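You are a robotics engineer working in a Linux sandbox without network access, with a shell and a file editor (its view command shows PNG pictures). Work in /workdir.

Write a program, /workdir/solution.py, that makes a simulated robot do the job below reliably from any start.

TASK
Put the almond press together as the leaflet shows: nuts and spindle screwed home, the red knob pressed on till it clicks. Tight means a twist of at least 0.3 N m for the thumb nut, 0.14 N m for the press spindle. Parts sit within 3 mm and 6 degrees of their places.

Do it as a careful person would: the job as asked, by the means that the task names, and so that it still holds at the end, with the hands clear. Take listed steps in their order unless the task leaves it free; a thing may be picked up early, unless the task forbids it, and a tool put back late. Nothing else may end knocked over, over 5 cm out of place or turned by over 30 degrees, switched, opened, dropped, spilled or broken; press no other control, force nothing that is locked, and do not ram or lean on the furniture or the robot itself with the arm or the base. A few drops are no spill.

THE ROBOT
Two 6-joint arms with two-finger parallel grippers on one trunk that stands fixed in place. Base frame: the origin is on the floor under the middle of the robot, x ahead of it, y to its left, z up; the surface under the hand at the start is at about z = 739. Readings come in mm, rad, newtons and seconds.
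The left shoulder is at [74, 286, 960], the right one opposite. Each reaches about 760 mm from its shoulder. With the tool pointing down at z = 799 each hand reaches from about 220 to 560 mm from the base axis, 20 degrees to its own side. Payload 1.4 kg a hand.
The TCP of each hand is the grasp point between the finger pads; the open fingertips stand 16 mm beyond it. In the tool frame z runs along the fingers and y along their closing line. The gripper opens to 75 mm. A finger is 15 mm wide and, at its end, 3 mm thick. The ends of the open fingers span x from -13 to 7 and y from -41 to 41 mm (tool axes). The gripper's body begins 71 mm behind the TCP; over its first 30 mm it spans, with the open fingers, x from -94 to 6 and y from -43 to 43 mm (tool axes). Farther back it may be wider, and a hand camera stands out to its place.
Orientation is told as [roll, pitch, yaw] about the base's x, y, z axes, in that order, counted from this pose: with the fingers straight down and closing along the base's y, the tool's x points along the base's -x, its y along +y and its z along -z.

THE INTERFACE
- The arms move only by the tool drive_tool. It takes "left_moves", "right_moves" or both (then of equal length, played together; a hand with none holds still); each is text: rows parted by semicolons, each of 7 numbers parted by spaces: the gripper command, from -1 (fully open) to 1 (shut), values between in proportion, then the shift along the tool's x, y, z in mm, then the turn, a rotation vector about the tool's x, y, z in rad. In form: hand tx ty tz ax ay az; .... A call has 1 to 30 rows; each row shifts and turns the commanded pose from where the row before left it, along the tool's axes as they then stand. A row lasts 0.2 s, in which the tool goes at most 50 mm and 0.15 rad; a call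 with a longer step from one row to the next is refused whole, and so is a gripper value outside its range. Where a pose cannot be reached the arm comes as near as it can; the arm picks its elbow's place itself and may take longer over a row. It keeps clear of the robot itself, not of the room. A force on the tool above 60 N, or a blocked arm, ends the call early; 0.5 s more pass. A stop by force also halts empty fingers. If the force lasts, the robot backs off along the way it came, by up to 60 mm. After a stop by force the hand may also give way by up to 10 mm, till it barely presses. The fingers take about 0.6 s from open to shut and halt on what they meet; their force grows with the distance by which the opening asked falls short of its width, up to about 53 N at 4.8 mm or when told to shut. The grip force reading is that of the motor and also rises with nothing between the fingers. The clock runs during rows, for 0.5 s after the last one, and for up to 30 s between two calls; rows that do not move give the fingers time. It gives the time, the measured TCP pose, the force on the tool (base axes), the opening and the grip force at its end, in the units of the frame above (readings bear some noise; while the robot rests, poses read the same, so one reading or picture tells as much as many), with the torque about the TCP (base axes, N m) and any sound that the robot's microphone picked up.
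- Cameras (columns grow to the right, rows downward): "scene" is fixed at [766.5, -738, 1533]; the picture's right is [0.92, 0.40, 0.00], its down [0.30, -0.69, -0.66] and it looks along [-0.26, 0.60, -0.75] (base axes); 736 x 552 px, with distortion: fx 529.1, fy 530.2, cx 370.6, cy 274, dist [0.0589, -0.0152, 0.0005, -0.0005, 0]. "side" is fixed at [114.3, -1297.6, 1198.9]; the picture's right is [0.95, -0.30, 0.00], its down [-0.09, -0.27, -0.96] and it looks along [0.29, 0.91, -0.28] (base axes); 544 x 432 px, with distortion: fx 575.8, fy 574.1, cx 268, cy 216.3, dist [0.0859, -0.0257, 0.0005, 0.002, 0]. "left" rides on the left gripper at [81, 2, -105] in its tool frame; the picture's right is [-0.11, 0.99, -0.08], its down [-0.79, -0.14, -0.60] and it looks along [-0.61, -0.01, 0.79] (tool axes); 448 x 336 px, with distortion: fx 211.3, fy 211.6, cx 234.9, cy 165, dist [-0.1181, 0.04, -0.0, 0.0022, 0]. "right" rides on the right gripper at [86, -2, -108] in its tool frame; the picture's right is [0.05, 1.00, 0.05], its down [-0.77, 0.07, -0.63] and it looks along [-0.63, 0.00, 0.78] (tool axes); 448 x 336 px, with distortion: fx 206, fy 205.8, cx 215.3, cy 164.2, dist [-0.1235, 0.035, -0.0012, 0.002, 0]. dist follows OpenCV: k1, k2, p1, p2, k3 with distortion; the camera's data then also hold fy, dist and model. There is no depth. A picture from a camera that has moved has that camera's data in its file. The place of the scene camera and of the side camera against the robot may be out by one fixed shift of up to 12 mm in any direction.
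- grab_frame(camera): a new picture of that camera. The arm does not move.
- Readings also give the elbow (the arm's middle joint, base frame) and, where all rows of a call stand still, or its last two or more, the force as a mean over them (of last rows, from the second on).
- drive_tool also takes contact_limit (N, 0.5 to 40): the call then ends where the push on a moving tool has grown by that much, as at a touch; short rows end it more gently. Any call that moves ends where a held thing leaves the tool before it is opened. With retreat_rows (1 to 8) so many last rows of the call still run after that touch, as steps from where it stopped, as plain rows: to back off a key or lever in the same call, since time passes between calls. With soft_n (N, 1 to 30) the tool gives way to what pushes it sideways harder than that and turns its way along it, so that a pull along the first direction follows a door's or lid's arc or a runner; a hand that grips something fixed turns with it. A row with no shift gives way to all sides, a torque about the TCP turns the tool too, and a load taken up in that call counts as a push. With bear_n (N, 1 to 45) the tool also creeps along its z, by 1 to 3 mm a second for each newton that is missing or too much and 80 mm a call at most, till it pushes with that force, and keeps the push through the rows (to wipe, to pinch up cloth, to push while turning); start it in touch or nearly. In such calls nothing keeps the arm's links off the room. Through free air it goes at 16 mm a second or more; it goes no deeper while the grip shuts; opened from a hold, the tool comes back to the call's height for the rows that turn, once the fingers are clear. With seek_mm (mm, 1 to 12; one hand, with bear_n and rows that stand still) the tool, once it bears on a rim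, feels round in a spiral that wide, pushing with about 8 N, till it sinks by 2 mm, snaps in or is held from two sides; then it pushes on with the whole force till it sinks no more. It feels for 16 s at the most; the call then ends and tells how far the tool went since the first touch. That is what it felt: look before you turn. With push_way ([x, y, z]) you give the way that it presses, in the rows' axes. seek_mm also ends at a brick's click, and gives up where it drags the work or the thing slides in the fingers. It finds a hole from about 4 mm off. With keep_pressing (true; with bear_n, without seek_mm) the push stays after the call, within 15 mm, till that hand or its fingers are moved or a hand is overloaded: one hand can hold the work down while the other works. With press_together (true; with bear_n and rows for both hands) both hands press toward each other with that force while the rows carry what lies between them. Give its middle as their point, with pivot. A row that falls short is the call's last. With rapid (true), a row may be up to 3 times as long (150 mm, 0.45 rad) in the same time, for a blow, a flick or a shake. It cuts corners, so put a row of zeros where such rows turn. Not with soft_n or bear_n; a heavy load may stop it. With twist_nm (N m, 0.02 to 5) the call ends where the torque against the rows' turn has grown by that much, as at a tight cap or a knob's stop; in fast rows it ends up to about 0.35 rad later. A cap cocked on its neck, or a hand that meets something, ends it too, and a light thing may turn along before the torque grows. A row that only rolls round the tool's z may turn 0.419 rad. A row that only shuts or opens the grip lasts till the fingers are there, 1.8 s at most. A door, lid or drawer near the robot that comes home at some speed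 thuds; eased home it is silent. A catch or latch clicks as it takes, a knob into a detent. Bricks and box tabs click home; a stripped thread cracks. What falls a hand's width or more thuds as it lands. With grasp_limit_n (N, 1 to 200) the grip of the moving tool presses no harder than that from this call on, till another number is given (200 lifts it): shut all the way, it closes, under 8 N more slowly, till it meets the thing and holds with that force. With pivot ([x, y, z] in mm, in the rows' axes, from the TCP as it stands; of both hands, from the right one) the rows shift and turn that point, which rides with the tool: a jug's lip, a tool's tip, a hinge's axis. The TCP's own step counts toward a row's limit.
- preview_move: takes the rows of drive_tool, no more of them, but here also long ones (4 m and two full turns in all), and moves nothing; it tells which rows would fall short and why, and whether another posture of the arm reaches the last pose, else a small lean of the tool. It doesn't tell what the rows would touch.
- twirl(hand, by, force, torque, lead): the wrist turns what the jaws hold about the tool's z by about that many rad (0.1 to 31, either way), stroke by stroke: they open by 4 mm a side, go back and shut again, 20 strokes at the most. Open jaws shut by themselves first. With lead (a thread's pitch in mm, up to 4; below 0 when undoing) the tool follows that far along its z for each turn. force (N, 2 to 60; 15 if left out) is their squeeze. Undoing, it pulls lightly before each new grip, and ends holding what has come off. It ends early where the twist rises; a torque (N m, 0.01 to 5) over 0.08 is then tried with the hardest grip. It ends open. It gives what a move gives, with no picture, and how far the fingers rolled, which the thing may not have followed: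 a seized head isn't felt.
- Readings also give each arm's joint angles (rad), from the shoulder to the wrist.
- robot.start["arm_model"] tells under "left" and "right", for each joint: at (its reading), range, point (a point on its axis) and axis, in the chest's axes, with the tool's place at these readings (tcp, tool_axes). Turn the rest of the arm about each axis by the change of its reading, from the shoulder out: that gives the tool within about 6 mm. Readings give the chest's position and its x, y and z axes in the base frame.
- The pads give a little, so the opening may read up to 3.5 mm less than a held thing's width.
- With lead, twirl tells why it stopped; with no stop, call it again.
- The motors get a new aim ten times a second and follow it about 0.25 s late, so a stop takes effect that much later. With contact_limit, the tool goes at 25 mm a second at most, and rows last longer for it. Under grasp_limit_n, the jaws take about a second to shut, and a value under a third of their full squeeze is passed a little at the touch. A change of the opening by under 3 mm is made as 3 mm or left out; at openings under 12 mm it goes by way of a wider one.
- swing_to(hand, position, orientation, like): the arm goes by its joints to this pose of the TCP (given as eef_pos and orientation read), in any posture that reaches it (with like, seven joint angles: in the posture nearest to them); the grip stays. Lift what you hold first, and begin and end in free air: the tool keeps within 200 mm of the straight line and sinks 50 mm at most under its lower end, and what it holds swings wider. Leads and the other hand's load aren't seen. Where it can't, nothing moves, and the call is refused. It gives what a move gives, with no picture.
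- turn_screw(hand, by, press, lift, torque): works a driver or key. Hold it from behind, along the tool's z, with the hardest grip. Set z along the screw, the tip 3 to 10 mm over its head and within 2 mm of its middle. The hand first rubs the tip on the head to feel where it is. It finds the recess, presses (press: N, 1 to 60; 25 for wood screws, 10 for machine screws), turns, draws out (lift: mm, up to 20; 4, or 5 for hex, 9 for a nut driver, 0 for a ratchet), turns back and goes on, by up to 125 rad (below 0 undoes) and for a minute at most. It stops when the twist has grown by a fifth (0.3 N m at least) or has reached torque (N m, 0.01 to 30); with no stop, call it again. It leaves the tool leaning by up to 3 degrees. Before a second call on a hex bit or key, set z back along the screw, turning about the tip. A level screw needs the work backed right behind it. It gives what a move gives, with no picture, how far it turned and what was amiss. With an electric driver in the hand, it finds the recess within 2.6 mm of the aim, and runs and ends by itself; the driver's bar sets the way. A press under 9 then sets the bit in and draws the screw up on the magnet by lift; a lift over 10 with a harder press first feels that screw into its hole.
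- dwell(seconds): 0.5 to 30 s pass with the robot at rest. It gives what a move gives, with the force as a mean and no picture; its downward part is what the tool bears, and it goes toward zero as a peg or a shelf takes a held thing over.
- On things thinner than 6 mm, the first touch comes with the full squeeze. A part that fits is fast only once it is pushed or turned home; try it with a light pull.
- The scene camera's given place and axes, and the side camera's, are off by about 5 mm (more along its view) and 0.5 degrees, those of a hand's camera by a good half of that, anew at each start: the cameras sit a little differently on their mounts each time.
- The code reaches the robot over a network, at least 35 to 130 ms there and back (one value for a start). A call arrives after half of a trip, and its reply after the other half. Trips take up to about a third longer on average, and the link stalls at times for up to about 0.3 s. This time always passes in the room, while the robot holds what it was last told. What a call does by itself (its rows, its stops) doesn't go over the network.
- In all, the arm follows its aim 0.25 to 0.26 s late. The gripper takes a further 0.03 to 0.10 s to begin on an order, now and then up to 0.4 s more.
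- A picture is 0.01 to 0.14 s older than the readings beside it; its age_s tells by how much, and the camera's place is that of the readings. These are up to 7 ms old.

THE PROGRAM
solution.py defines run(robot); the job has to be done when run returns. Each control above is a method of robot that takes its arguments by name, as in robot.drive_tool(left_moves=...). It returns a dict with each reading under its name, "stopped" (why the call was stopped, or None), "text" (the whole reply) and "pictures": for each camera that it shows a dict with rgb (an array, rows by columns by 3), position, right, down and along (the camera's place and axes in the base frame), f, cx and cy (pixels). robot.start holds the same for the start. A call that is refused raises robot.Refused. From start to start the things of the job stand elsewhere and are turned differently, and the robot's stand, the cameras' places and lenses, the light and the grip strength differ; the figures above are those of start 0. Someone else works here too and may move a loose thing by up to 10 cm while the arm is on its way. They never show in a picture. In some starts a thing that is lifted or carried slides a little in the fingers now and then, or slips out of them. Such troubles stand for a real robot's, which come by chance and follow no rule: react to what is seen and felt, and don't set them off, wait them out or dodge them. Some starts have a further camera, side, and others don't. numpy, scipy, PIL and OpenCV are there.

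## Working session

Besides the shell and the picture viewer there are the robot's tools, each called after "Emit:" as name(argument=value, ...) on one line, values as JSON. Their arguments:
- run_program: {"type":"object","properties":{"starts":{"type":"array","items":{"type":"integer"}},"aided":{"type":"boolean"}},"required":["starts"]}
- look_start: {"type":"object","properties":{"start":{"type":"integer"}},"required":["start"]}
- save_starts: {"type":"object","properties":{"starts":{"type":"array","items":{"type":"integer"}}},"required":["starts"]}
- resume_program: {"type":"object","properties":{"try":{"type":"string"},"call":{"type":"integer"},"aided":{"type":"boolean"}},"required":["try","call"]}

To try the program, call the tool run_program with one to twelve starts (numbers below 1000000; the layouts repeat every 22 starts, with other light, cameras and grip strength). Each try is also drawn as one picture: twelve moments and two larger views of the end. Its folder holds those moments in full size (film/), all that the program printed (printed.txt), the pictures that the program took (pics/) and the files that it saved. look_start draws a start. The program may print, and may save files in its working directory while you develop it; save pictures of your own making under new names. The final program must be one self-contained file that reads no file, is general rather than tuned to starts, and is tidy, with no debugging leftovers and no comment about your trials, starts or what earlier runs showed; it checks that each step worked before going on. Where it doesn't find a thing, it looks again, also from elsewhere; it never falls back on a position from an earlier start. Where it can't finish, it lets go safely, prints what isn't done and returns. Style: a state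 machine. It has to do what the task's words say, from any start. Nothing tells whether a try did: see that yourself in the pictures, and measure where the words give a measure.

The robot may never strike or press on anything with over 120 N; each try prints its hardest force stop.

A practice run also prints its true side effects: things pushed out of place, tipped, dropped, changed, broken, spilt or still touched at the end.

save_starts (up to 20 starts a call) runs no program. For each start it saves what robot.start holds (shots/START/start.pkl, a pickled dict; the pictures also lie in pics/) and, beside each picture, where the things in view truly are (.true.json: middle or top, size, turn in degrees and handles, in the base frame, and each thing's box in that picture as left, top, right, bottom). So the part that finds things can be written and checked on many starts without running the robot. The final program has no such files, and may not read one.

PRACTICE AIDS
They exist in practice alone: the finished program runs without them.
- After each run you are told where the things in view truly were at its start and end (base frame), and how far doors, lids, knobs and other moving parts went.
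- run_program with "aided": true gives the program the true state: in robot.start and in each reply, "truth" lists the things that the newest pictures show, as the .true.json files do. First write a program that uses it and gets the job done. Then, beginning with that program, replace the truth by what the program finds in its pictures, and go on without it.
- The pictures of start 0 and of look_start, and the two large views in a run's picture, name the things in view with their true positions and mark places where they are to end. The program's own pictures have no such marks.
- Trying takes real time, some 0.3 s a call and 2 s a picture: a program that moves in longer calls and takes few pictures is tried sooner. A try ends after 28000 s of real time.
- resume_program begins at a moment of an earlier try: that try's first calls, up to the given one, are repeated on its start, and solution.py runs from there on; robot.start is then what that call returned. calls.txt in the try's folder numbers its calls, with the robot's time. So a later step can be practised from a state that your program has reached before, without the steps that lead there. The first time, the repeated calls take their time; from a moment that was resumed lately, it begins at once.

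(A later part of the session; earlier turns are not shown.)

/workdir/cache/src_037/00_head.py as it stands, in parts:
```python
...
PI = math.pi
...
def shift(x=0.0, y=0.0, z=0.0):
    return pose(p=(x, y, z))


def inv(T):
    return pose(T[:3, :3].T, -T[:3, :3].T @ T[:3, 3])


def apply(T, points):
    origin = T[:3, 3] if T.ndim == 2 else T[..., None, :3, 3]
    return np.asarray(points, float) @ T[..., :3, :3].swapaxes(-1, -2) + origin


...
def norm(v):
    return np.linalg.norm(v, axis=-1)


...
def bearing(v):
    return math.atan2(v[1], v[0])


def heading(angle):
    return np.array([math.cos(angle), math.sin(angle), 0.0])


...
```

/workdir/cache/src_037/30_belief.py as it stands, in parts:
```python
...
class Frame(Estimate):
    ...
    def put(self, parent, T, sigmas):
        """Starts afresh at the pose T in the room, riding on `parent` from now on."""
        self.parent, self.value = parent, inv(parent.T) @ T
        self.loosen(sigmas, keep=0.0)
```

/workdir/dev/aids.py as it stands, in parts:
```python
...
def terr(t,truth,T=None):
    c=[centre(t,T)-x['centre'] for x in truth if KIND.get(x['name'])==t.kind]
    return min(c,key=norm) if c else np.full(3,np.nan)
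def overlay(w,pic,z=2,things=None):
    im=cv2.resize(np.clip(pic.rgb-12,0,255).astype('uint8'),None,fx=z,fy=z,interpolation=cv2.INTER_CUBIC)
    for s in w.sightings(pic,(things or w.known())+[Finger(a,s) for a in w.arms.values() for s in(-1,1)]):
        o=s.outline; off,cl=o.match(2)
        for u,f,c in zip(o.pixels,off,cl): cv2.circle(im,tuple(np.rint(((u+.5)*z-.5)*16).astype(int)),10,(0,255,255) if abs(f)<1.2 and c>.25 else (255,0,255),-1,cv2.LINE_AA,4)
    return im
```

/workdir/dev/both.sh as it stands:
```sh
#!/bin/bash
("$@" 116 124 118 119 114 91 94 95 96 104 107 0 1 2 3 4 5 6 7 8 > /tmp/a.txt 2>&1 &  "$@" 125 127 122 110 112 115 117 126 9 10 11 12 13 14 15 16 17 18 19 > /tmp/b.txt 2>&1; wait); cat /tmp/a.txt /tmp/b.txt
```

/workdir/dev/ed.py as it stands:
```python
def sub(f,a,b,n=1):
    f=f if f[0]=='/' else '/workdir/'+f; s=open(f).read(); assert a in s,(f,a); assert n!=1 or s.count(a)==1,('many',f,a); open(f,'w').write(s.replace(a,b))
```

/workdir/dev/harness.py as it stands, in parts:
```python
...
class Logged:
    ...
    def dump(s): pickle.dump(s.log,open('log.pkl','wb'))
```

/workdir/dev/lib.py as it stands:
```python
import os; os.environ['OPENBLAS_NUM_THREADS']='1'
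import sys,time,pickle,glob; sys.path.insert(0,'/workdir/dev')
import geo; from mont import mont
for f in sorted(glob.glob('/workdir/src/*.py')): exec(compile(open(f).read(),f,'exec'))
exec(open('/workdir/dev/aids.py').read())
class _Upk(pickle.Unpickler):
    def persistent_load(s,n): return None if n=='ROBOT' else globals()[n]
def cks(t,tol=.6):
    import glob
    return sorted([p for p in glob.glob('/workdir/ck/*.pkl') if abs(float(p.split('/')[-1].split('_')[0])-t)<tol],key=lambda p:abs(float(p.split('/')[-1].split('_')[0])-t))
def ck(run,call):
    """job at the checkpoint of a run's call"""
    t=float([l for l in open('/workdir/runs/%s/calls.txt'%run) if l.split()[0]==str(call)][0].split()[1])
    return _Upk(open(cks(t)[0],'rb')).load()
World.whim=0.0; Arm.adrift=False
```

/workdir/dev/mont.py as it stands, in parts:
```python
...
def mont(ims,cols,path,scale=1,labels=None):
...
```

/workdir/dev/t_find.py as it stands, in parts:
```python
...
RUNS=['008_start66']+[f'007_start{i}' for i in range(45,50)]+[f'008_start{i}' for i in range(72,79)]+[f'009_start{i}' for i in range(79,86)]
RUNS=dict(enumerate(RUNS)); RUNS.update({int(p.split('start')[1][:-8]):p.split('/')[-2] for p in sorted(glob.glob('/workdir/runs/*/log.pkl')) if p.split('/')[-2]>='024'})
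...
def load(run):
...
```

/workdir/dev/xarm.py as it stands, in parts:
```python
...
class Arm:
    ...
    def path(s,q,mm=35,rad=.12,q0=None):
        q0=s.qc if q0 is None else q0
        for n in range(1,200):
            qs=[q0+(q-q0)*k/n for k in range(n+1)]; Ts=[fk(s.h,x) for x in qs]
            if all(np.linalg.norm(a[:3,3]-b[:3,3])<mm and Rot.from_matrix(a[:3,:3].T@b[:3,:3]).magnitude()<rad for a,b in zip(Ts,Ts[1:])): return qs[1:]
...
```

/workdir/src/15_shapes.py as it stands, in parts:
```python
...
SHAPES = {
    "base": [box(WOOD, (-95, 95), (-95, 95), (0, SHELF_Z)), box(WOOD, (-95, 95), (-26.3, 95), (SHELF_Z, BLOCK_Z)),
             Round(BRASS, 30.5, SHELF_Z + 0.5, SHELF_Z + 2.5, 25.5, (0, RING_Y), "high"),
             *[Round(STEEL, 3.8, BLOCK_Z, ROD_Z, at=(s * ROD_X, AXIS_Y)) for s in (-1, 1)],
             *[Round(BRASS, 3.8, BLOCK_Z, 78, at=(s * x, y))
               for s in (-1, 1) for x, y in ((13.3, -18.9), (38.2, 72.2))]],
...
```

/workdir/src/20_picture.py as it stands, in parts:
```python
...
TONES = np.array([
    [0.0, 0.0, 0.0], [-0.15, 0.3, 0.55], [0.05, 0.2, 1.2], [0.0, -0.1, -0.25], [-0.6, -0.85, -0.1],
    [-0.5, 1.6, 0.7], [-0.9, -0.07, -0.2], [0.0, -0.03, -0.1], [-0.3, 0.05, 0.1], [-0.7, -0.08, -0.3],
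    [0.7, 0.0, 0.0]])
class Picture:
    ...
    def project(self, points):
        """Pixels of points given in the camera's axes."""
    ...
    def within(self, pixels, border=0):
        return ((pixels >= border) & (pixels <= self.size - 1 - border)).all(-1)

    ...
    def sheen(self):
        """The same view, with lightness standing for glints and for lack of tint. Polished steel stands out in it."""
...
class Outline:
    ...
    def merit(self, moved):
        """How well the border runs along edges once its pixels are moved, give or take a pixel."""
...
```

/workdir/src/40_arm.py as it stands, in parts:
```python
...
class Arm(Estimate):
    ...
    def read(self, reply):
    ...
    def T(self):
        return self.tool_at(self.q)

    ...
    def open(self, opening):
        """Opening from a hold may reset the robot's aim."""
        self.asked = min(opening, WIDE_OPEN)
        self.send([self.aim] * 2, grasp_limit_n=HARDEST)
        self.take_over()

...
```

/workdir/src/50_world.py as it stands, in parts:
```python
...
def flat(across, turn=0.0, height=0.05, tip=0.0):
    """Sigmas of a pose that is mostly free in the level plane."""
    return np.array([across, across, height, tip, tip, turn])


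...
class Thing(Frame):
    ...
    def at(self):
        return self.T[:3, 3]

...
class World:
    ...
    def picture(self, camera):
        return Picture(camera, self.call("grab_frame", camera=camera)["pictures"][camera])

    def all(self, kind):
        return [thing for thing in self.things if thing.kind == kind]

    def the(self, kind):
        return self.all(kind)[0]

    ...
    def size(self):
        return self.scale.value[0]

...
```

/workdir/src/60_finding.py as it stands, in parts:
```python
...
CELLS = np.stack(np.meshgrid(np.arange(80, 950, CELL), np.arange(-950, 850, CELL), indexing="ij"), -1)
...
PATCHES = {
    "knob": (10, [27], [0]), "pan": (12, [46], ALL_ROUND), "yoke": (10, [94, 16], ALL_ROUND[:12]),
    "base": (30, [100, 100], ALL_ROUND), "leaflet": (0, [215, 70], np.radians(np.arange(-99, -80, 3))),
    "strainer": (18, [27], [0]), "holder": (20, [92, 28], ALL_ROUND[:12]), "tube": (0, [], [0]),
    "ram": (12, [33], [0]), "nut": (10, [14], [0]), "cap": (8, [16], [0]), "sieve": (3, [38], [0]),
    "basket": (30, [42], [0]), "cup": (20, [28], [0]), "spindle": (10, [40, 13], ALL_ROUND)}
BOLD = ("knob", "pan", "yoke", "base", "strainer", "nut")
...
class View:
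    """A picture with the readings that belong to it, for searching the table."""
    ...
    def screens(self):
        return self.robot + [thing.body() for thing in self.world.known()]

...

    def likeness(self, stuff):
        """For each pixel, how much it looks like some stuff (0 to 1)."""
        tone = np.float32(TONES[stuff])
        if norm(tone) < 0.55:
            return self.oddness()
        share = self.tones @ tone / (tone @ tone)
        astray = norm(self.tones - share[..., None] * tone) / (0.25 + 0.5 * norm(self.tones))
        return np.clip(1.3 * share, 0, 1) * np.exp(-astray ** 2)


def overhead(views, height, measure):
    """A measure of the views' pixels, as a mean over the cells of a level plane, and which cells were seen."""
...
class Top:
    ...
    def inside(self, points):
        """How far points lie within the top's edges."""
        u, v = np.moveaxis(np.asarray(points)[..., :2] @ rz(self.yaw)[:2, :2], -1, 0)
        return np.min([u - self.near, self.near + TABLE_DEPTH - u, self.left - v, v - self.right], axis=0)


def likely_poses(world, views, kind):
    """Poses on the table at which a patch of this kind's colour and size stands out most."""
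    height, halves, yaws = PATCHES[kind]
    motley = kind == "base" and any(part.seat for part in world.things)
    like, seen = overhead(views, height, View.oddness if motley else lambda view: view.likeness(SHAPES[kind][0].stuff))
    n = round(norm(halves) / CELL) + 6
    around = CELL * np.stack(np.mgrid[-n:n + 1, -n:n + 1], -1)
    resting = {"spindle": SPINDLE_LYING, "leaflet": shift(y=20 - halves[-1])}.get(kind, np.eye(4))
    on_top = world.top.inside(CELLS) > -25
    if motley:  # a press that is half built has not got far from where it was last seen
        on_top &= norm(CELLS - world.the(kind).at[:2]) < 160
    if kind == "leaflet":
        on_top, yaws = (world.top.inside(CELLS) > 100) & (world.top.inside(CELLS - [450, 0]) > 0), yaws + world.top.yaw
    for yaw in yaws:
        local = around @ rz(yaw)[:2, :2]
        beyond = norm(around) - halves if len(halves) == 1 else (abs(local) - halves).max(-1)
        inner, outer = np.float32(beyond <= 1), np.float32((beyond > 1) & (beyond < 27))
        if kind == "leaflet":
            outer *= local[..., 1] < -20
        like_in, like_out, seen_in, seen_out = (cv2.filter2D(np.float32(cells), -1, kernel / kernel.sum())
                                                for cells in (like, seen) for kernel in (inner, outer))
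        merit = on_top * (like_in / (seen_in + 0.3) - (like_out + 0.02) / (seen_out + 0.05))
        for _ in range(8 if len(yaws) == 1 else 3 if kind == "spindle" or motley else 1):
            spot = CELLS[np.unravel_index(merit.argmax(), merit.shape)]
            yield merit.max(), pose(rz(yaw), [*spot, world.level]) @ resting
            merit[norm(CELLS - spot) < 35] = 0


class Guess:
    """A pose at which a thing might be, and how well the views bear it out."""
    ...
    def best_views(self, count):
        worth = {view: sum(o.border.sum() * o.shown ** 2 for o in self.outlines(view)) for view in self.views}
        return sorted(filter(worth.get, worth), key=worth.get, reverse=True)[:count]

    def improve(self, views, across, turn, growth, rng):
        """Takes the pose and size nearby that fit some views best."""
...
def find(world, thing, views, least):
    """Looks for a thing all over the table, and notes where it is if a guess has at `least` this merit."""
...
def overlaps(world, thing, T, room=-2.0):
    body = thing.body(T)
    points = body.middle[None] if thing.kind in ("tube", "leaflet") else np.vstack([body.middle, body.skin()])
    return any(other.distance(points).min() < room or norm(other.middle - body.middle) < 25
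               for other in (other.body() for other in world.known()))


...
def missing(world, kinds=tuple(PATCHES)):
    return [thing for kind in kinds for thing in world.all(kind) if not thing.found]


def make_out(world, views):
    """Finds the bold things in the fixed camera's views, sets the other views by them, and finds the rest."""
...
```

```bash
cd /workdir && cat > /tmp/n2.py <<'E'
import pickle,glob,numpy as np,collections
for o in pickle.load(open('/workdir/cache/o117.pkl','rb')):
    if o[0]=='basket': print(o[:4],[tuple(round(float(x),2) for x in g[:3]) for g in o[4]])
M=collections.defaultdict(list)
for f in glob.glob('/workdir/cache/o*.pkl'):
    best=collections.defaultdict(float)
    for o in pickle.load(open(f,'rb')):
        for g in o[4][:1]:
            if g[0]<25: best[o[0]]=max(best[o[0]],g[1]+.3*g[2])
    for k,v in best.items(): M[k].append((round(float(v),2),f.split('/o')[-1][:-4]))
for k,v in M.items(): print(k,len(v),sorted(v)[:4],'median',np.median([x[0] for x in v]))
E
python3 /tmp/n2.py
```

```text
('basket', 0.36, 12, False) [(278.03, 0.12, 0.3), (265.83, 0.1, 0.3), (274.87, 0.1, 0.3), (263.14, 0.1, 0.3), (49.11, 0.13, 0.17)]
('basket', 0.26, 12, False) [(15.56, 0.25, 0.09), (49.68, 0.13, 0.16), (810.12, 0.04, 0.23), (800.68, 0.02, 0.23), (787.48, 0.01, 0.23)]
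knob 48 [(0.65, '330'), (0.7, '6'), (0.78, '0'), (0.79, '124')] median 0.885
pan 51 [(0.59, '19'), (0.59, '9'), (0.61, '119'), (0.61, '14')] median 0.69
yoke 48 [(0.45, '1'), (0.46, '119'), (0.46, '331'), (0.49, '330')] median 0.61
base 48 [(0.34, '14'), (0.35, '12'), (0.37, '1'), (0.37, '17')] median 0.44
strainer 48 [(0.38, '330'), (0.44, '115'), (0.45, '10'), (0.48, '118')] median 0.56
nut 49 [(0.48, '112'), (0.48, '330'), (0.49, '122'), (0.52, '118')] median 0.61
holder 51 [(0.45, '160'), (0.45, '3'), (0.46, '340'), (0.47, '18')] median 0.59
tube 51 [(0.35, '336'), (0.37, '95'), (0.39, '107'), (0.39, '15')] median 0.48
ram 51 [(0.44, '127'), (0.54, '12'), (0.55, '14'), (0.57, '118')] median 0.67
cap 51 [(0.64, '330'), (0.73, '110'), (0.73, '17'), (0.73, '94')] median 0.81
sieve 51 [(0.54, '336'), (0.62, '8'), (0.63, '6'), (0.64, '16')] median 0.71
basket 51 [(0.28, '117'), (0.41, '127'), (0.44, '91'), (0.47, '96')] median 0.58
cup 51 [(0.4, '118'), (0.41, '15'), (0.42, '7'), (0.43, '2')] median 0.5
spindle 51 [(0.28, '94'), (0.32, '6'), (0.39, '337'), (0.4, '107')] median 0.49
leaflet 13 [(0.27, '118'), (0.43, '96'), (0.55, '116'), (0.58, '7')] median 0.6
```

```bash
cd /workdir && cat dev/aids.py | head -40; cat > /tmp/z.py <<'E'
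exec(open('/workdir/dev/lib.py').read())
w,V,TH=pickle.load(open('/workdir/cache/d117.pkl','rb'))
P=[t for t in TH if t['name']=='pulp basket'][0]['centre']; print(P,w.the('leaflet').at.round(),np.degrees(bearing(w.the('leaflet').T[:3,0])))
ims=[]
for v in V:
    w.read(v.reply)
    uv=v.picture.project(apply(inv(v.camera),np.array([P],float)))[0]
    if not v.picture.within(uv,0): continue
    im=overlay(w,v.picture); k=im.shape[0]/v.picture.size[1]
    im=cv2.copyMakeBorder(im,150,150,150,150,cv2.BORDER_CONSTANT); u,vv=(uv*k).astype(int)+150
    ims.append(im[vv-120:vv+120,u-120:u+120].copy())
mont(ims,5,'/workdir/v/a.png',1.0,['']*len(ims))
E
python3 /tmp/z.py
```

```text
np.set_printoptions(precision=2,suppress=True,linewidth=200)
KIND={'press base':'base','catch cup':'cup','cup strainer':'strainer','drip pan':'pan','sieve plate':'sieve','pulp basket':'basket','press ram':'ram','thrust cap':'cap','press yoke':'yoke','spacer tube':'tube','press spindle':'spindle','press knob':'knob','thumb nut':'nut','spindle holder':'holder','almond press leaflet':'leaflet'}
HEIGHT=dict(base=200,cup=36.7,strainer=24.9,pan=23,sieve=20.2,basket=57.6,ram=65.3,cap=13.4,yoke=20.2,tube=100.7,spindle=79.7,knob=15.3,nut=16.3,holder=28.8,leaflet=266)
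def centre(t,T=None): return apply(t.T if T is None else T,t.scale.value*[0,dict(pan=-19.7,leaflet=96).get(t.kind,0),HEIGHT[t.kind]/2])
def terr(t,truth,T=None):
    c=[centre(t,T)-x['centre'] for x in truth if KIND.get(x['name'])==t.kind]
    return min(c,key=norm) if c else np.full(3,np.nan)
def overlay(w,pic,z=2,things=None):
    im=cv2.resize(np.clip(pic.rgb-12,0,255).astype('uint8'),None,fx=z,fy=z,interpolation=cv2.INTER_CUBIC)
    for s in w.sightings(pic,(things or w.known())+[Finger(a,s) for a in w.arms.values() for s in(-1,1)]):
        o=s.outline; off,cl=o.match(2)
        for u,f,c in zip(o.pixels,off,cl): cv2.circle(im,tuple(np.rint(((u+.5)*z-.5)*16).astype(int)),10,(0,255,255) if abs(f)<1.2 and c>.25 else (255,0,255),-1,cv2.LINE_AA,4)
    return im
[585.0, 23.0, 769.0] [670. 183. 737.] -79.73619298864541
```

View /workdir/v/a.png

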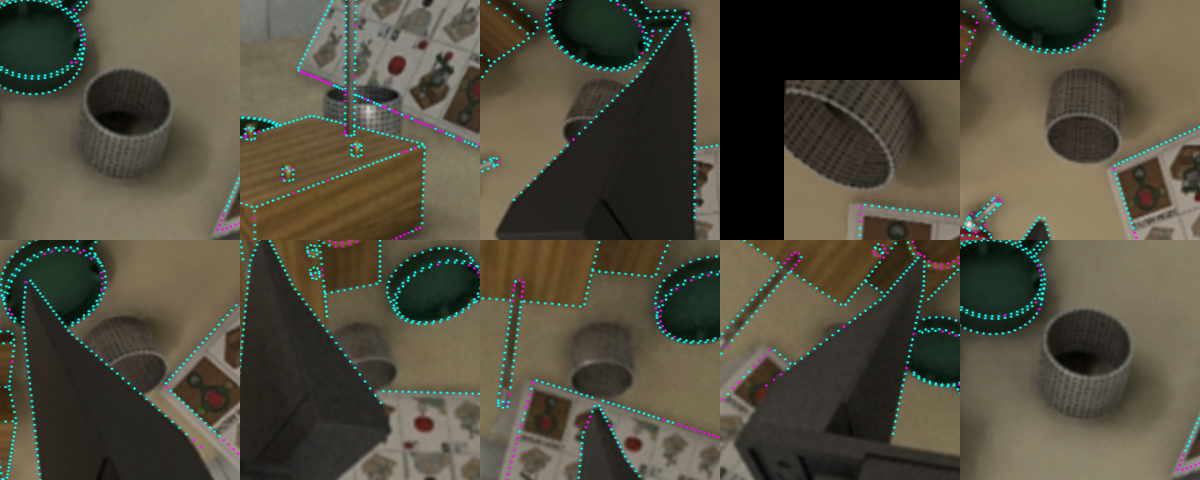

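```bash
cd /workdir && cat > /tmp/z.py <<'E'
exec(open('/workdir/dev/lib.py').read())
w,V,TH=pickle.load(open('/workdir/cache/d117.pkl','rb')); V=[v for v in V if v.picture.camera!='side']
for p,T in likely_poses(w,V,'basket'): print(round(p,2),T[:2,3],overlaps(w,w.the('basket'),T,-8))
like,seen=overhead(V,30,View.oddness)
im=np.dstack([like*255]*3).astype('uint8'); im[~seen]=(80,0,0); im[int((585-80)/5),int((23+950)/5)]=(0,0,255)
cv2.imwrite('v/a.png',cv2.resize(im[20:150,90:290],None,fx=4,fy=4,interpolation=cv2.INTER_NEAREST))
for v in V: v.known=v.screens()
g=Guess(w.the('basket'),shift(585,23,w.level),V); print(g.improve(g.best_views(6),2,0,0,w.rng).merit)
for k in range(4):
    w.the('basket').found=False; print(find(w,w.the('basket'),V,.26),w.the('basket').at.round())
E
python3 /tmp/z.py
```

```text
0.23 [ 945. -685.] False
0.23 [ 945. -345.] False
0.16 [580.  50.] False
0.14 [ 945. -310.] False
0.1 [ 945. -380.] False
0.09 [615.   5.] False
0.08 [770. -10.] False
0.08 [ 945. -650.] False
0.5510446961735656
True [596.  24. 737.]
True [584.  23. 737.]
True [583.  24. 737.]
True [585.  24. 737.]
```

View /workdir/v/a.png

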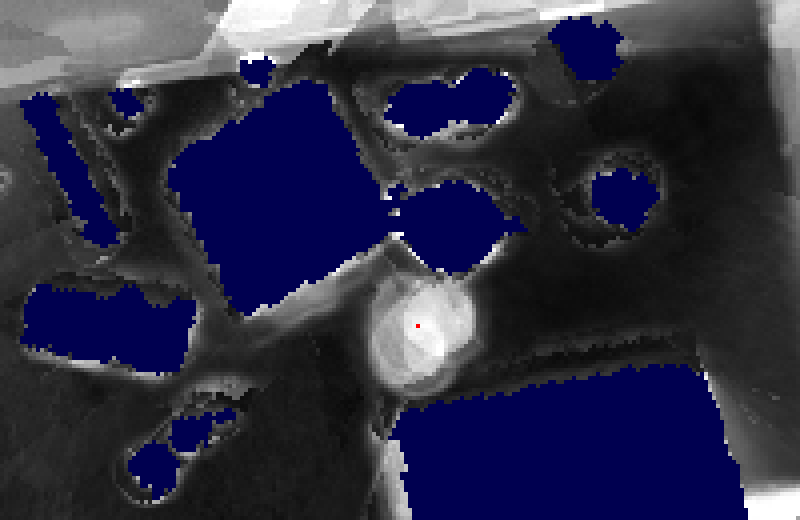

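```bash
cd /workdir && python3 - <<'E'
import sys; sys.path.insert(0,'dev')
from ed import sub
sub('src/60_finding.py','''    on_top = world.top.inside(CELLS) > -25
''','''    on_top = (world.top.inside(CELLS) > -25) & (world.top.inside(CELLS + 80 * heading(world.top.yaw)[:2]) > -25)
''')
E
cat > /tmp/z.py <<'E'
exec(open('/workdir/dev/lib.py').read())
R=collections.defaultdict(list)
for i in sys.argv[1:]:
    w,V,TH=pickle.load(open(f'/workdir/cache/d{i}.pkl','rb')); V=[v for v in V if v.picture.camera!='side']
    for k in ('basket','cup','spindle'): w.the(k).found=False
    for k,rs in (('basket',(42,48,54)),('cup',(28,33))):
        for r in rs:
            PATCHES[k]=(PATCHES[k][0],[r],[0]); L=[(p,T) for p,T in likely_poses(w,V,k) if not overlaps(w,w.the(k),T,-8)]
            d=[norm(terr(w.the(k),TH,T)[:2]-terr(w.the('ram'),TH)[:2]) for p,T in L]; j=int(np.argmin(d)); R[k,r].append((d[j],j,L[j][0]))
        w.the(k).found=i!='117'
for k,v in R.items(): v=np.array(v); print(k,'dist',np.sort(v[:,0])[::-1][:5].round(),v[:,0].mean().round(1),'rank',np.sort(v[:,1])[::-1][:4],'patch',np.sort(v[:,2])[:3].round(2))
E
(python3 /tmp/z.py 116 124 118 119 114 91 94 95 96 104 107 160 330 331 332 333 > /tmp/a.txt 2>&1 & python3 /tmp/z.py 125 127 122 110 112 115 117 126 334 335 336 337 338 339 340 > /tmp/b.txt 2>&1; wait); cat /tmp/a.txt /tmp/b.txt
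```

```text
('basket', 42) dist [44. 43. 33. 32. 30.] 26.2 rank [6. 6. 4. 4.] patch [0.06 0.08 0.09]
('basket', 48) dist [41. 31. 28. 24. 23.] 19.9 rank [7. 7. 5. 5.] patch [0.08 0.08 0.09]
('basket', 54) dist [30. 22. 21. 21. 18.] 14.6 rank [6. 5. 4. 4.] patch [0.11 0.11 0.11]
('cup', 28) dist [16. 16. 15. 15. 14.] 9.8 rank [4. 3. 2. 1.] patch [0.12 0.13 0.17]
('cup', 33) dist [18. 18. 16. 13. 10.] 8.3 rank [2. 1. 1. 0.] patch [0.15 0.21 0.22]
('basket', 42) dist [38. 37. 34. 33. 31.] 27.2 rank [4. 4. 3. 3.] patch [0.07 0.1  0.1 ]
('basket', 48) dist [37. 32. 30. 29. 26.] 23.3 rank [7. 6. 5. 4.] patch [0.08 0.08 0.1 ]
('basket', 54) dist [27. 25. 21. 20. 20.] 14.9 rank [6. 6. 4. 4.] patch [0.1 0.1 0.1]
('cup', 28) dist [17. 15. 15. 14. 14.] 10.1 rank [2. 1. 1. 1.] patch [0.19 0.19 0.21]
('cup', 33) dist [17. 10.  9.  8.  8.] 6.4 rank [2. 1. 1. 0.] patch [0.19 0.24 0.24]
```

```bash
cd /workdir && sed -i "s/(('basket',(42,48,54)),('cup',(28,33)))/(('basket',(58,64,70)),('cup',(36,40)))/" /tmp/z.py; (python3 /tmp/z.py 116 124 118 119 114 91 94 95 96 104 107 160 330 331 332 333 > /tmp/a.txt 2>&1 & python3 /tmp/z.py 125 127 122 110 112 115 117 126 334 335 336 337 338 339 340 > /tmp/b.txt 2>&1; wait); cat /tmp/a.txt /tmp/b.txt
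```

```text
('basket', 58) dist [25. 21. 21. 19. 18.] 13.3 rank [6. 5. 4. 3.] patch [0.05 0.13 0.13]
('basket', 64) dist [20. 18. 16. 16. 15.] 9.7 rank [4. 1. 1. 1.] patch [0.11 0.14 0.15]
('basket', 70) dist [20. 16. 12. 11. 10.] 9.0 rank [7. 2. 2. 0.] patch [0.07 0.12 0.13]
('cup', 36) dist [14. 14. 11. 10.  9.] 7.1 rank [1. 1. 0. 0.] patch [0.17 0.22 0.24]
('cup', 40) dist [14. 13. 12. 11. 10.] 7.8 rank [1. 0. 0. 0.] patch [0.18 0.21 0.23]
('basket', 58) dist [27. 22. 17. 17. 16.] 12.8 rank [5. 4. 4. 2.] patch [0.1  0.11 0.12]
('basket', 64) dist [20. 16. 13. 12. 11.] 8.5 rank [2. 2. 1. 1.] patch [0.1  0.13 0.14]
('basket', 70) dist [19. 16. 16. 10.  9.] 7.2 rank [2. 2. 1. 1.] patch [0.11 0.14 0.16]
('cup', 36) dist [14. 12. 10.  9.  8.] 7.0 rank [2. 1. 0. 0.] patch [0.19 0.24 0.25]
('cup', 40) dist [12. 11. 10. 10.  8.] 6.7 rank [2. 1. 0. 0.] patch [0.19 0.23 0.23]
```

```bash
cd /workdir && sed -i 's/"basket": (30, \[42\], \[0\]), "cup": (20, \[28\], \[0\])/"basket": (30, [65], [0]), "cup": (20, [36], [0])/' src/60_finding.py && cat > /tmp/z.py <<'E'
exec(open('/workdir/dev/lib.py').read())
R=collections.defaultdict(list)
for i in sys.argv[1:]:
    w,V,TH=pickle.load(open(f'/workdir/cache/d{i}.pkl','rb')); V=[v for v in V if v.picture.camera!='side']
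    for k in ('basket','cup'): w.the(k).found=False
    for k,rs in (('spindle',()),('sieve',(38,42)),('cap',(16,20)),('nut',(14,18)),('ram',(33,38,43)),('strainer',(27,31,35))):
        for t in w.all(k): t.found=False
        for r in rs:
            PATCHES[k]=(PATCHES[k][0],[r],[0]); L=[(p,T) for p,T in likely_poses(w,V,k) if not overlaps(w,w.the(k),T,-8)]
            d=[norm(terr(w.the(k),TH,T)[:2]-terr(w.the('ram'),TH)[:2]) for p,T in L]; j=int(np.argmin(d)); R[k,r].append((d[j],j,L[j][0]))
for k,v in R.items(): v=np.array(v); print(k,'dist',np.sort(v[:,0])[::-1][:3].round(),v[:,0].mean().round(1),'rank',np.sort(v[:,1])[::-1][:3],'patch',np.sort(v[:,2])[:2].round(2))
E
(python3 /tmp/z.py 116 124 118 119 114 91 94 95 96 104 107 160 330 331 332 333 > /tmp/a.txt 2>&1 & python3 /tmp/z.py 125 127 122 110 112 115 117 126 334 335 336 337 338 339 340 > /tmp/b.txt 2>&1; wait); paste /tmp/a.txt /tmp/b.txt
```

```text
('sieve', 38) dist [10.  9.  9.] 4.9 rank [2. 1. 1.] patch [0.21 0.21]	('sieve', 38) dist [9. 9. 8.] 5.0 rank [1. 1. 1.] patch [0.24 0.25]
('sieve', 42) dist [9. 8. 7.] 4.9 rank [2. 1. 1.] patch [0.23 0.25]	('sieve', 42) dist [11. 11. 11.] 6.1 rank [1. 0. 0.] patch [0.26 0.29]
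('cap', 16) dist [7. 6. 6.] 3.5 rank [0. 0. 0.] patch [0.46 0.47]	('cap', 16) dist [7. 6. 6.] 3.5 rank [0. 0. 0.] patch [0.41 0.46]
('cap', 20) dist [7. 6. 5.] 3.0 rank [0. 0. 0.] patch [0.39 0.4 ]	('cap', 20) dist [6. 6. 6.] 3.8 rank [0. 0. 0.] patch [0.38 0.39]
('nut', 14) dist [6. 6. 6.] 3.2 rank [1. 1. 1.] patch [0.28 0.38]	('nut', 14) dist [6. 4. 3.] 2.3 rank [1. 1. 1.] patch [0.32 0.33]
('nut', 18) dist [6. 6. 6.] 3.3 rank [1. 1. 1.] patch [0.24 0.3 ]	('nut', 18) dist [3. 3. 3.] 1.9 rank [1. 1. 1.] patch [0.26 0.28]
('ram', 33) dist [10.  5.  5.] 3.4 rank [0. 0. 0.] patch [0.29 0.31]	('ram', 33) dist [5. 5. 4.] 3.1 rank [0. 0. 0.] patch [0.29 0.29]
('ram', 38) dist [10.  5.  5.] 3.1 rank [0. 0. 0.] patch [0.3  0.31]	('ram', 38) dist [5. 4. 4.] 3.0 rank [0. 0. 0.] patch [0.29 0.3 ]
('ram', 43) dist [10.  6.  5.] 3.8 rank [0. 0. 0.] patch [0.26 0.27]	('ram', 43) dist [5. 5. 5.] 3.4 rank [0. 0. 0.] patch [0.25 0.26]
('strainer', 27) dist [8. 6. 5.] 3.5 rank [0. 0. 0.] patch [0.23 0.25]	('strainer', 27) dist [5. 4. 4.] 2.6 rank [0. 0. 0.] patch [0.28 0.28]
('strainer', 31) dist [8. 6. 4.] 3.0 rank [0. 0. 0.] patch [0.25 0.28]	('strainer', 31) dist [5. 4. 4.] 2.6 rank [0. 0. 0.] patch [0.32 0.32]
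('strainer', 35) dist [4. 4. 4.] 2.4 rank [0. 0. 0.] patch [0.24 0.25]	('strainer', 35) dist [4. 4. 4.] 2.4 rank [0. 0. 0.] patch [0.28 0.3 ]
```

```bash
cd /workdir && sed -i 's/104 107 0 1/104 107 160 330 331 332 333 334 0 1/; s/117 126 9 10/117 126 335 336 337 338 339 340 9 10/' dev/both.sh && dev/both.sh python3 dev/t_find.py | grep -v "missing \[\] wrong \[\]"; wc -l /tmp/a.txt /tmp/b.txt; python3 /tmp/n2.py | tail -6
```

```text
94 23s ds -0.001 z -1.3 err [3. 0.] [0.4 0.5] leaf [-1. 10.] 0.95 0.50 missing ['spindle'] wrong [] top 6 230 445
  26 /tmp/a.txt
  25 /tmp/b.txt
  51 total
cap 51 [(0.63, '330'), (0.73, '110'), (0.73, '17'), (0.73, '94')] median 0.81
sieve 51 [(0.54, '336'), (0.62, '8'), (0.63, '16'), (0.63, '6')] median 0.7
basket 51 [(0.46, '12'), (0.52, '330'), (0.53, '94'), (0.54, '8')] median 0.61
cup 51 [(0.41, '336'), (0.42, '4'), (0.43, '12'), (0.43, '334')] median 0.53
spindle 50 [(0.32, '6'), (0.36, '337'), (0.39, '107'), (0.41, '336')] median 0.49
leaflet 13 [(0.27, '118'), (0.43, '96'), (0.54, '116'), (0.58, '7')] median 0.6
```

```bash
cd /workdir && cat > /tmp/z.py <<'E'
exec(open('/workdir/dev/lib.py').read())
for o in pickle.load(open('/workdir/cache/o94.pkl','rb')):
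    if o[0]=='spindle': print(o[:4],[tuple(round(float(x),2) for x in g) for g in o[4]])
w,V,TH=pickle.load(open('/workdir/cache/d94.pkl','rb'))
t=[t for t in TH if t['name']=='press spindle'][0]; P=t['centre']; print(P,t['yaw'])
ims=[]
for v in V:
    w.read(v.reply)
    uv=v.picture.project(apply(inv(v.camera),np.array([P],float)))[0]
    if not v.picture.within(uv,0): continue
    im=overlay(w,v.picture); k=im.shape[0]/v.picture.size[1]
    im=cv2.copyMakeBorder(im,150,150,150,150,cv2.BORDER_CONSTANT); u,vv=(uv*k).astype(int)+150
    ims.append(im[vv-100:vv+100,u-100:u+100].copy())
V=[v for v in V if v.picture.camera!='side']
like,seen=overhead(V,10,View.oddness)
im=np.dstack([like*255]*3).astype('uint8'); im[~seen]=(0,0,80); i,j=int((P[0]-80)/5),int((P[1]+950)/5); im[i,j]=(255,0,0)
ims.append(cv2.resize(im[i-20:i+20,j-20:j+20],None,fx=5,fy=5,interpolation=cv2.INTER_NEAREST))
mont(ims,7,'/workdir/v/a.png',1.0,['']*len(ims))
L=sorted([(round(p,2),norm(terr(w.the('spindle'),TH,T)[:2]).round(),round(np.degrees(bearing(T[:3,2]))),overlaps(w,w.the('spindle'),T,-8)) for p,T in likely_poses(w,V,'spindle')],reverse=True)
print([tuple(map(float,l)) for l in L[:5]]); print([tuple(map(float,l)) for l in L if l[1]<40])
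E
python3 /tmp/z.py
```

```text
('spindle', 0.36, 12, False) [(860.76, 0.16, 0.09, 0.39), (623.15, 0.12, 0.18, 1.16), (606.37, 0.13, 0.1, 1.98), (596.52, 0.12, 0.1, 0.99), (600.2, 0.13, 0.08, 0.93)]
('spindle', 0.26, 12, False) [(613.17, 0.19, 0.13, 1.97), (872.0, 0.19, 0.11, 3.0), (859.21, 0.15, 0.11, 0.39), (597.72, 0.13, 0.09, 0.94), (598.06, 0.1, 0.13, 1.21)]
[362.0, -484.0, 750.0] -67.0
[(0.23000000417232513, 418.0, 135.0, 0.0), (0.23000000417232513, 418.0, -45.0, 0.0), (0.20999999344348907, 415.0, 120.0, 0.0), (0.20999999344348907, 414.0, -60.0, 0.0), (0.17000000178813934, 598.0, 15.0, 0.0)]
[(0.09000000357627869, 4.0, -15.0, 0.0), (0.09000000357627869, 2.0, 165.0, 0.0), (0.07000000029802322, 9.0, 0.0, 0.0), (0.07000000029802322, 7.0, 180.0, 0.0)]
```

View /workdir/v/a.png

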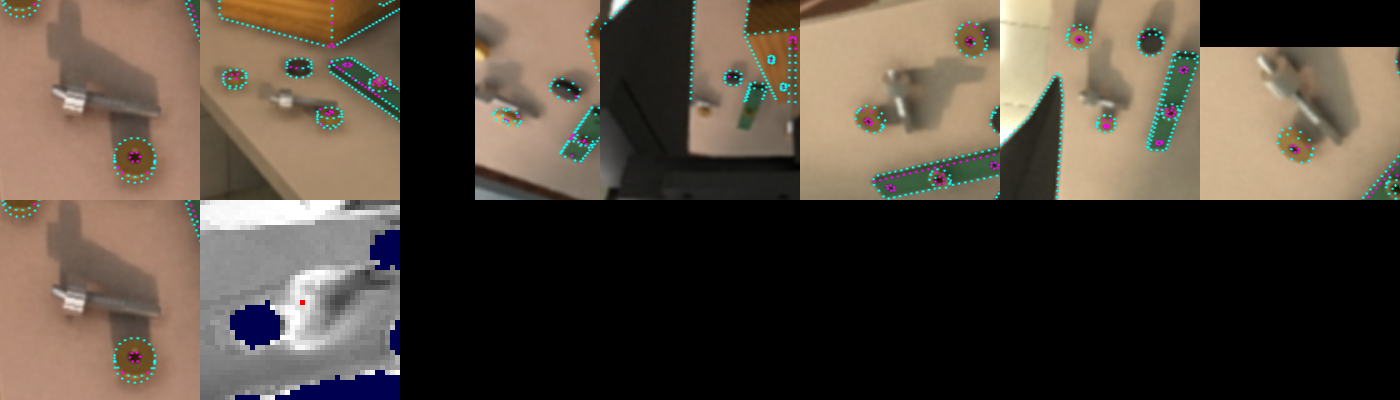

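```bash
cd /workdir && cat > /tmp/z.py <<'E'
exec(open('/workdir/dev/lib.py').read())
R=collections.defaultdict(list); odd=View.oddness
sh=lambda v:np.log(v.picture.sheen.rgb[...,0])
MS={'odd':odd,'sheen':lambda v:np.minimum(sh(v),1),'prod':lambda v:np.minimum(sh(v),1)*odd(v),'prod2':lambda v:np.clip(1.5*sh(v)-.2,0,1)*odd(v)}
for i in sys.argv[1:]:
    w,V,TH=pickle.load(open(f'/workdir/cache/d{i}.pkl','rb')); V=[v for v in V if v.picture.camera!='side']
    s=w.the('spindle'); s.found=False; yaw=np.radians([x for x in TH if x['name']=='press spindle'][0]['yaw'])
    for k,m in MS.items():
        View.likeness=lambda v,st:m(v)
        L=sorted([(p,T) for p,T in likely_poses(w,V,'spindle') if not overlaps(w,s,T,-8)],key=lambda x:-x[0])
        good=[(j,p) for j,(p,T) in enumerate(L) if norm(terr(s,TH,T)[:2])<22 and abs((bearing(T[:3,2])-yaw+PI)%(2*PI)-PI)<.2]
        R[k].append((*(good[0] if good else (99,0)),int(i)))
for k,v in R.items(): print(k,'rank',[(a,c) for a,b,c in sorted(v,reverse=True)[:4]],'patch',np.sort([b for a,b,c in v])[[0,1,2,7]].round(2))
E
(python3 /tmp/z.py 116 124 118 119 114 91 94 95 96 104 107 160 330 331 332 333 > /tmp/a.txt 2>&1 & python3 /tmp/z.py 125 127 122 110 112 115 117 126 334 335 336 337 338 339 340 > /tmp/b.txt 2>&1; wait); cat /tmp/a.txt /tmp/b.txt
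```

```text
odd rank [(99, 333), (99, 331), (99, 330), (99, 116)] patch [0. 0. 0. 0.]
sheen rank [(99, 333), (99, 118), (99, 114), (99, 104)] patch [0.   0.   0.   0.13]
prod rank [(99, 333), (99, 118), (99, 114), (99, 104)] patch [0.   0.   0.   0.15]
prod2 rank [(99, 333), (99, 118), (99, 114), (99, 104)] patch [0.   0.   0.   0.16]
odd rank [(99, 338), (99, 336), (99, 335), (99, 334)] patch [0. 0. 0. 0.]
sheen rank [(99, 340), (99, 338), (99, 337), (99, 334)] patch [0.  0.  0.  0.1]
prod rank [(99, 340), (99, 338), (99, 337), (99, 335)] patch [0.   0.   0.   0.12]
prod2 rank [(99, 340), (99, 338), (99, 335), (99, 334)] patch [0.   0.   0.   0.14]
```

```bash
cd /workdir && cat > /tmp/z.py <<'E'
exec(open('/workdir/dev/lib.py').read())
R=collections.defaultdict(list); odd=View.oddness
sh=lambda v:np.log(v.picture.sheen.rgb[...,0])
MS={'odd':odd,'sheen':lambda v:np.minimum(sh(v),1),'prod2':lambda v:np.clip(1.5*sh(v)-.2,0,1)*odd(v)}
GS=[]; _imp=Guess.improve
def imp(s,*a): _imp(s,*a); GS.append(s); return s
Guess.improve=imp
for i in sys.argv[1:]:
    w,V,TH=pickle.load(open(f'/workdir/cache/d{i}.pkl','rb')); V=[v for v in V if v.picture.camera!='side']
    s=w.the('spindle'); yaw=np.radians([x for x in TH if x['name']=='press spindle'][0]['yaw']); out=[]
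    for k,m in MS.items():
        View.likeness=lambda v,st:m(v)
        s.found=False; GS.clear(); find(w,s,V,9); g=max(GS[-5:],key=lambda g:g.merit)
        out.append('%s %.2f p%.2f d%3.0f y%3.0f'%(k,g.merit,g.patch,norm(terr(s,TH,g.T)[:2]),np.degrees(abs((bearing(g.T[:3,2])-yaw+PI)%(2*PI)-PI))))
    print(i,' | '.join(out),flush=True)
E
(python3 /tmp/z.py 116 124 118 119 114 91 94 95 96 104 107 160 330 331 332 333 > /tmp/a.txt 2>&1 & python3 /tmp/z.py 125 127 122 110 112 115 117 126 334 335 336 337 338 339 340 > /tmp/b.txt 2>&1; wait); cat /tmp/a.txt /tmp/b.txt | sed 's/odd //; s/sheen //; s/prod2 //; s/  */ /g'
```

```text
116 0.43 p0.26 d 2 y123 | 0.42 p0.26 d 0 y126 | 0.44 p0.32 d 1 y124
124 0.42 p0.25 d 2 y178 | 0.45 p0.31 d 3 y180 | 0.43 p0.37 d 4 y179
118 0.44 p0.27 d 11 y127 | 0.47 p0.32 d 11 y127 | 0.46 p0.36 d456 y145
119 0.43 p0.28 d 4 y127 | 0.45 p0.31 d 5 y126 | 0.46 p0.35 d 5 y127
114 0.56 p0.36 d 9 y122 | 0.56 p0.40 d 7 y125 | 0.58 p0.44 d 6 y124
91 0.49 p0.34 d 5 y123 | 0.50 p0.34 d 4 y122 | 0.49 p0.38 d 4 y127
94 0.28 p0.09 d 3 y125 | 0.33 p0.32 d 3 y123 | 0.35 p0.36 d 2 y125
95 0.50 p0.30 d 3 y125 | 0.52 p0.38 d 3 y126 | 0.53 p0.41 d 3 y127
96 0.50 p0.38 d 4 y131 | 0.48 p0.33 d 5 y131 | 0.50 p0.41 d 3 y131
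104 0.46 p0.30 d 7 y122 | 0.48 p0.38 d 7 y122 | 0.51 p0.42 d 6 y124
107 0.39 p0.30 d 5 y129 | 0.39 p0.26 d 5 y128 | 0.42 p0.31 d 3 y128
160 0.42 p0.32 d 3 y125 | 0.43 p0.34 d 3 y124 | 0.45 p0.39 d 2 y128
330 0.49 p0.33 d 8 y125 | 0.51 p0.36 d 8 y120 | 0.51 p0.43 d 9 y125
331 0.45 p0.33 d 11 y132 | 0.44 p0.32 d 11 y131 | 0.46 p0.41 d 11 y132
332 0.47 p0.35 d 9 y131 | 0.49 p0.39 d 11 y130 | 0.51 p0.44 d 11 y130
333 0.47 p0.27 d 3 y123 | 0.47 p0.29 d 3 y125 | 0.46 p0.28 d 3 y123
125 0.55 p0.35 d 4 y126 | 0.55 p0.38 d 1 y124 | 0.58 p0.45 d 3 y123
127 0.55 p0.33 d 2 y122 | 0.54 p0.41 d 0 y122 | 0.57 p0.44 d 1 y123
122 0.53 p0.36 d 2 y128 | 0.51 p0.41 d 2 y128 | 0.55 p0.46 d 2 y128
110 0.47 p0.29 d 2 y124 | 0.53 p0.39 d 3 y124 | 0.54 p0.41 d 2 y127
112 0.49 p0.33 d 1 y130 | 0.51 p0.42 d 1 y130 | 0.51 p0.42 d 1 y130
115 0.57 p0.40 d 8 y127 | 0.55 p0.37 d 10 y128 | 0.58 p0.44 d 7 y128
117 0.55 p0.29 d 1 y124 | 0.56 p0.39 d 1 y122 | 0.54 p0.44 d 1 y122
126 0.45 p0.28 d 2 y127 | 0.46 p0.33 d 4 y122 | 0.46 p0.37 d 4 y122
334 0.58 p0.34 d 4 y124 | 0.61 p0.41 d 2 y126 | 0.60 p0.44 d 2 y125
335 0.52 p0.37 d 9 y123 | 0.47 p0.31 d 9 y121 | 0.47 p0.36 d 10 y120
336 0.40 p0.33 d 6 y128 | 0.40 p0.30 d 5 y123 | 0.43 p0.39 d 5 y123
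337 0.41 p0.27 d 7 y110 | 0.39 p0.29 d 6 y111 | 0.46 p0.36 d 4 y112
338 0.56 p0.36 d 2 y 99 | 0.60 p0.46 d 2 y 98 | 0.60 p0.49 d 2 y100
339 0.54 p0.32 d 5 y126 | 0.56 p0.42 d 4 y124 | 0.58 p0.44 d 5 y126
340 0.47 p0.22 d 2 y125 | 0.50 p0.40 d 3 y126 | 0.54 p0.45 d 3 y127
```

```bash
cd /workdir && cat > /tmp/z.py <<'E'
exec(open('/workdir/dev/lib.py').read())
odd=View.oddness
sh=lambda v:np.log(v.picture.sheen.rgb[...,0])
View.likeness=lambda v,st:np.clip(1.5*sh(v)-.2,0,1)*odd(v)
GS=[]; _imp=Guess.improve
def imp(s,*a): _imp(s,*a); GS.append(s); return s
Guess.improve=imp
w,V,TH=pickle.load(open(f'/workdir/cache/d118.pkl','rb')); V=[v for v in V if v.picture.camera!='side']
s=w.the('spindle'); s.found=False; find(w,s,V,9)
print([(g.merit.round(2),g.T[:2,3].round()) for g in GS[-5:]],[x for x in TH if x['name']=='press spindle'][0]['centre'])
g=max([g for g in GS[-5:] if norm(terr(s,TH,g.T))>100],key=lambda g:g.merit); s.put(w.table,g.T,flat(1)); s.found=True; P=s.at
ims=[]
for v in V:
    w.read(v.reply)
    uv=v.picture.project(apply(inv(v.camera),np.array([P],float)))[0]
    if not v.picture.within(uv,0): continue
    im=overlay(w,v.picture); k=im.shape[0]/v.picture.size[1]
    im=cv2.copyMakeBorder(im,150,150,150,150,cv2.BORDER_CONSTANT); u,vv=(uv*k).astype(int)+150
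    ims.append(im[vv-100:vv+100,u-100:u+100].copy())
mont(ims,7,'/workdir/v/a.png',1.0,['']*len(ims))
E
python3 /tmp/z.py
```

```text
[(np.float64(0.36), array([450.,  65.])), (np.float64(0.48), array([490.,   0.])), (np.float64(0.44), array([161., 308.])), (np.float64(0.23), array([ 780., -411.])), (np.float64(0.46), array([488.,   2.]))] [477.0, 28.0, 743.0]
```

View /workdir/v/a.png

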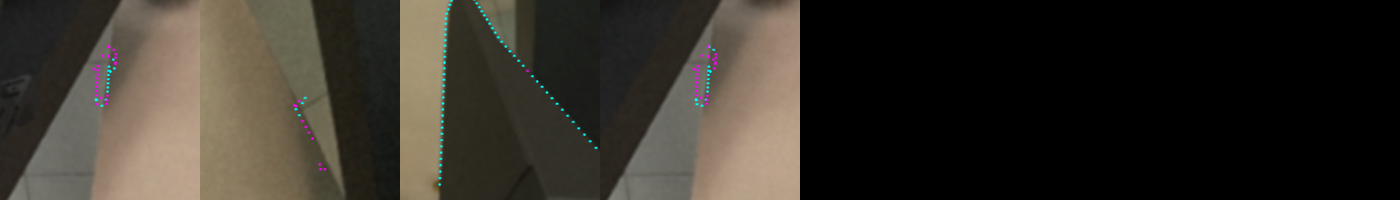

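```bash
cd /workdir && python3 - <<'E'
import sys; sys.path.insert(0,'dev')
from ed import sub
sub('src/60_finding.py','''    def likeness(self, stuff):
        """For each pixel, how much it looks like some stuff (0 to 1)."""
        tone = np.float32(TONES[stuff])
        if norm(tone) < 0.55:
''','''    def likeness(self, kind):
        """For each pixel, how much it looks like a kind of thing (0 to 1)."""
        tone = np.float32(TONES[SHAPES[kind][0].stuff])
        if kind == "spindle":
            return np.minimum(np.log(self.picture.sheen.rgb[..., 0]), 1)
        if norm(tone) < 0.55:
''')
sub('src/60_finding.py','lambda view: view.likeness(SHAPES[kind][0].stuff))','lambda view: view.likeness(kind))')
sub('src/60_finding.py','''    on_top = (world.top.inside(CELLS) > -25) & (world.top.inside(CELLS + 80 * heading(world.top.yaw)[:2]) > -25)
''','''    margins = np.minimum(world.top.inside(CELLS), world.top.inside(CELLS + 80 * heading(world.top.yaw)[:2]))
    on_top = margins > (5 if kind == "spindle" else -25)  # the grey floor beyond the edge looks like steel
''')
E
grep -n "likeness" src/*.py dev/*.py | grep -v "^dev/t_"; dev/both.sh python3 dev/t_find.py | grep -v "missing \[\] wrong \[\]"; wc -l /tmp/a.txt /tmp/b.txt; python3 /tmp/n2.py | tail -4
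```

```text
src/60_finding.py:60:    def likeness(self, kind):
src/60_finding.py:130:    like, seen = overhead(views, height, View.oddness if motley else lambda view: view.likeness(kind))
12 22s ds 0.002 z -2.0 err [ 2. -0.] [0.8 0.6] leaf [nan nan] 1.03 0.55 missing ['basket'] wrong [] top 8 280 750
  26 /tmp/a.txt
  25 /tmp/b.txt
  51 total
basket 51 [(0.3, '12'), (0.52, '330'), (0.53, '94'), (0.54, '8')] median 0.61
cup 51 [(0.41, '336'), (0.42, '4'), (0.43, '12'), (0.43, '334')] median 0.53
spindle 51 [(0.31, '6'), (0.34, '94'), (0.37, '337'), (0.38, '107')] median 0.51
leaflet 13 [(0.27, '118'), (0.43, '96'), (0.54, '116'), (0.58, '7')] median 0.6
```

```bash
cd /workdir && cat > /tmp/z.py <<'E'
import sys; sys.argv=sys.argv[:1]
exec(open('/workdir/dev/t_find.py').read())
for o in pickle.load(open('/workdir/cache/o12.pkl','rb')):
    if o[0]=='basket': print(o[:4],[tuple(round(float(x),2) for x in g[:3]) for g in o[4]])
w,V,TH=load(RUNS[12]); make_out(w,V); print(RUNS[12],[t.kind for t in missing(w)])
t=[t for t in TH if t['name']=='pulp basket'][0]; P=t['centre']; print(P)
ims=[]
for v in V:
    w.read(v.reply)
    uv=v.picture.project(apply(inv(v.camera),np.array([P],float)))[0]
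    if not v.picture.within(uv,0): continue
    im=overlay(w,v.picture); k=im.shape[0]/v.picture.size[1]
    im=cv2.copyMakeBorder(im,150,150,150,150,cv2.BORDER_CONSTANT); u,vv=(uv*k).astype(int)+150
    ims.append(im[vv-100:vv+100,u-100:u+100].copy())
V=[v for v in V if v.picture.camera!='side']
like,seen=overhead(V,30,View.oddness)
im=np.dstack([like*255]*3).astype('uint8'); im[~seen]=(0,0,80); i,j=int((P[0]-80)/5),int((P[1]+950)/5); im[i,j]=(255,0,0)
ims.append(cv2.resize(im[i-20:i+20,j-20:j+20],None,fx=5,fy=5,interpolation=cv2.INTER_NEAREST))
mont(ims,7,'/workdir/v/a.png',1.0,['']*len(ims))
print([(round(float(p),2),T[:2,3]) for p,T in likely_poses(w,V,'basket')])
for v in V: v.known=v.screens()
g=Guess(w.the('basket'),shift(P[0]+2,P[1],w.level),V); print(g.improve(g.best_views(6),2,0,0,w.rng).merit)
w.robot=None; pickle.dump((w,V,TH),open('/tmp/d12.pkl','wb'))
E
python3 /tmp/z.py
```

```text
('basket', 0.36, 12, False) [(25.24, 0.17, 0.06), (405.89, 0.13, 0.09), (405.72, 0.13, 0.08), (407.4, 0.13, 0.09), (397.65, 0.07, 0.09)]
('basket', 0.26, 12, False) [(17.7, 0.28, 0.09), (17.08, 0.15, 0.09), (405.1, 0.13, 0.1), (400.21, 0.09, 0.1), (432.99, 0.08, 0.07)]
008_start78 ['basket']
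[596.0, 470.0, 770.0]
[(0.1, array([625., 845.])), (0.1, array([195., 445.])), (0.09, array([580., 505.])), (0.08, array([595., 430.])), (0.07, array([200., 410.])), (0.07, array([195., 480.])), (0.07, array([190., 525.])), (0.06, array([925.,  60.]))]
0.49154638994456734
```

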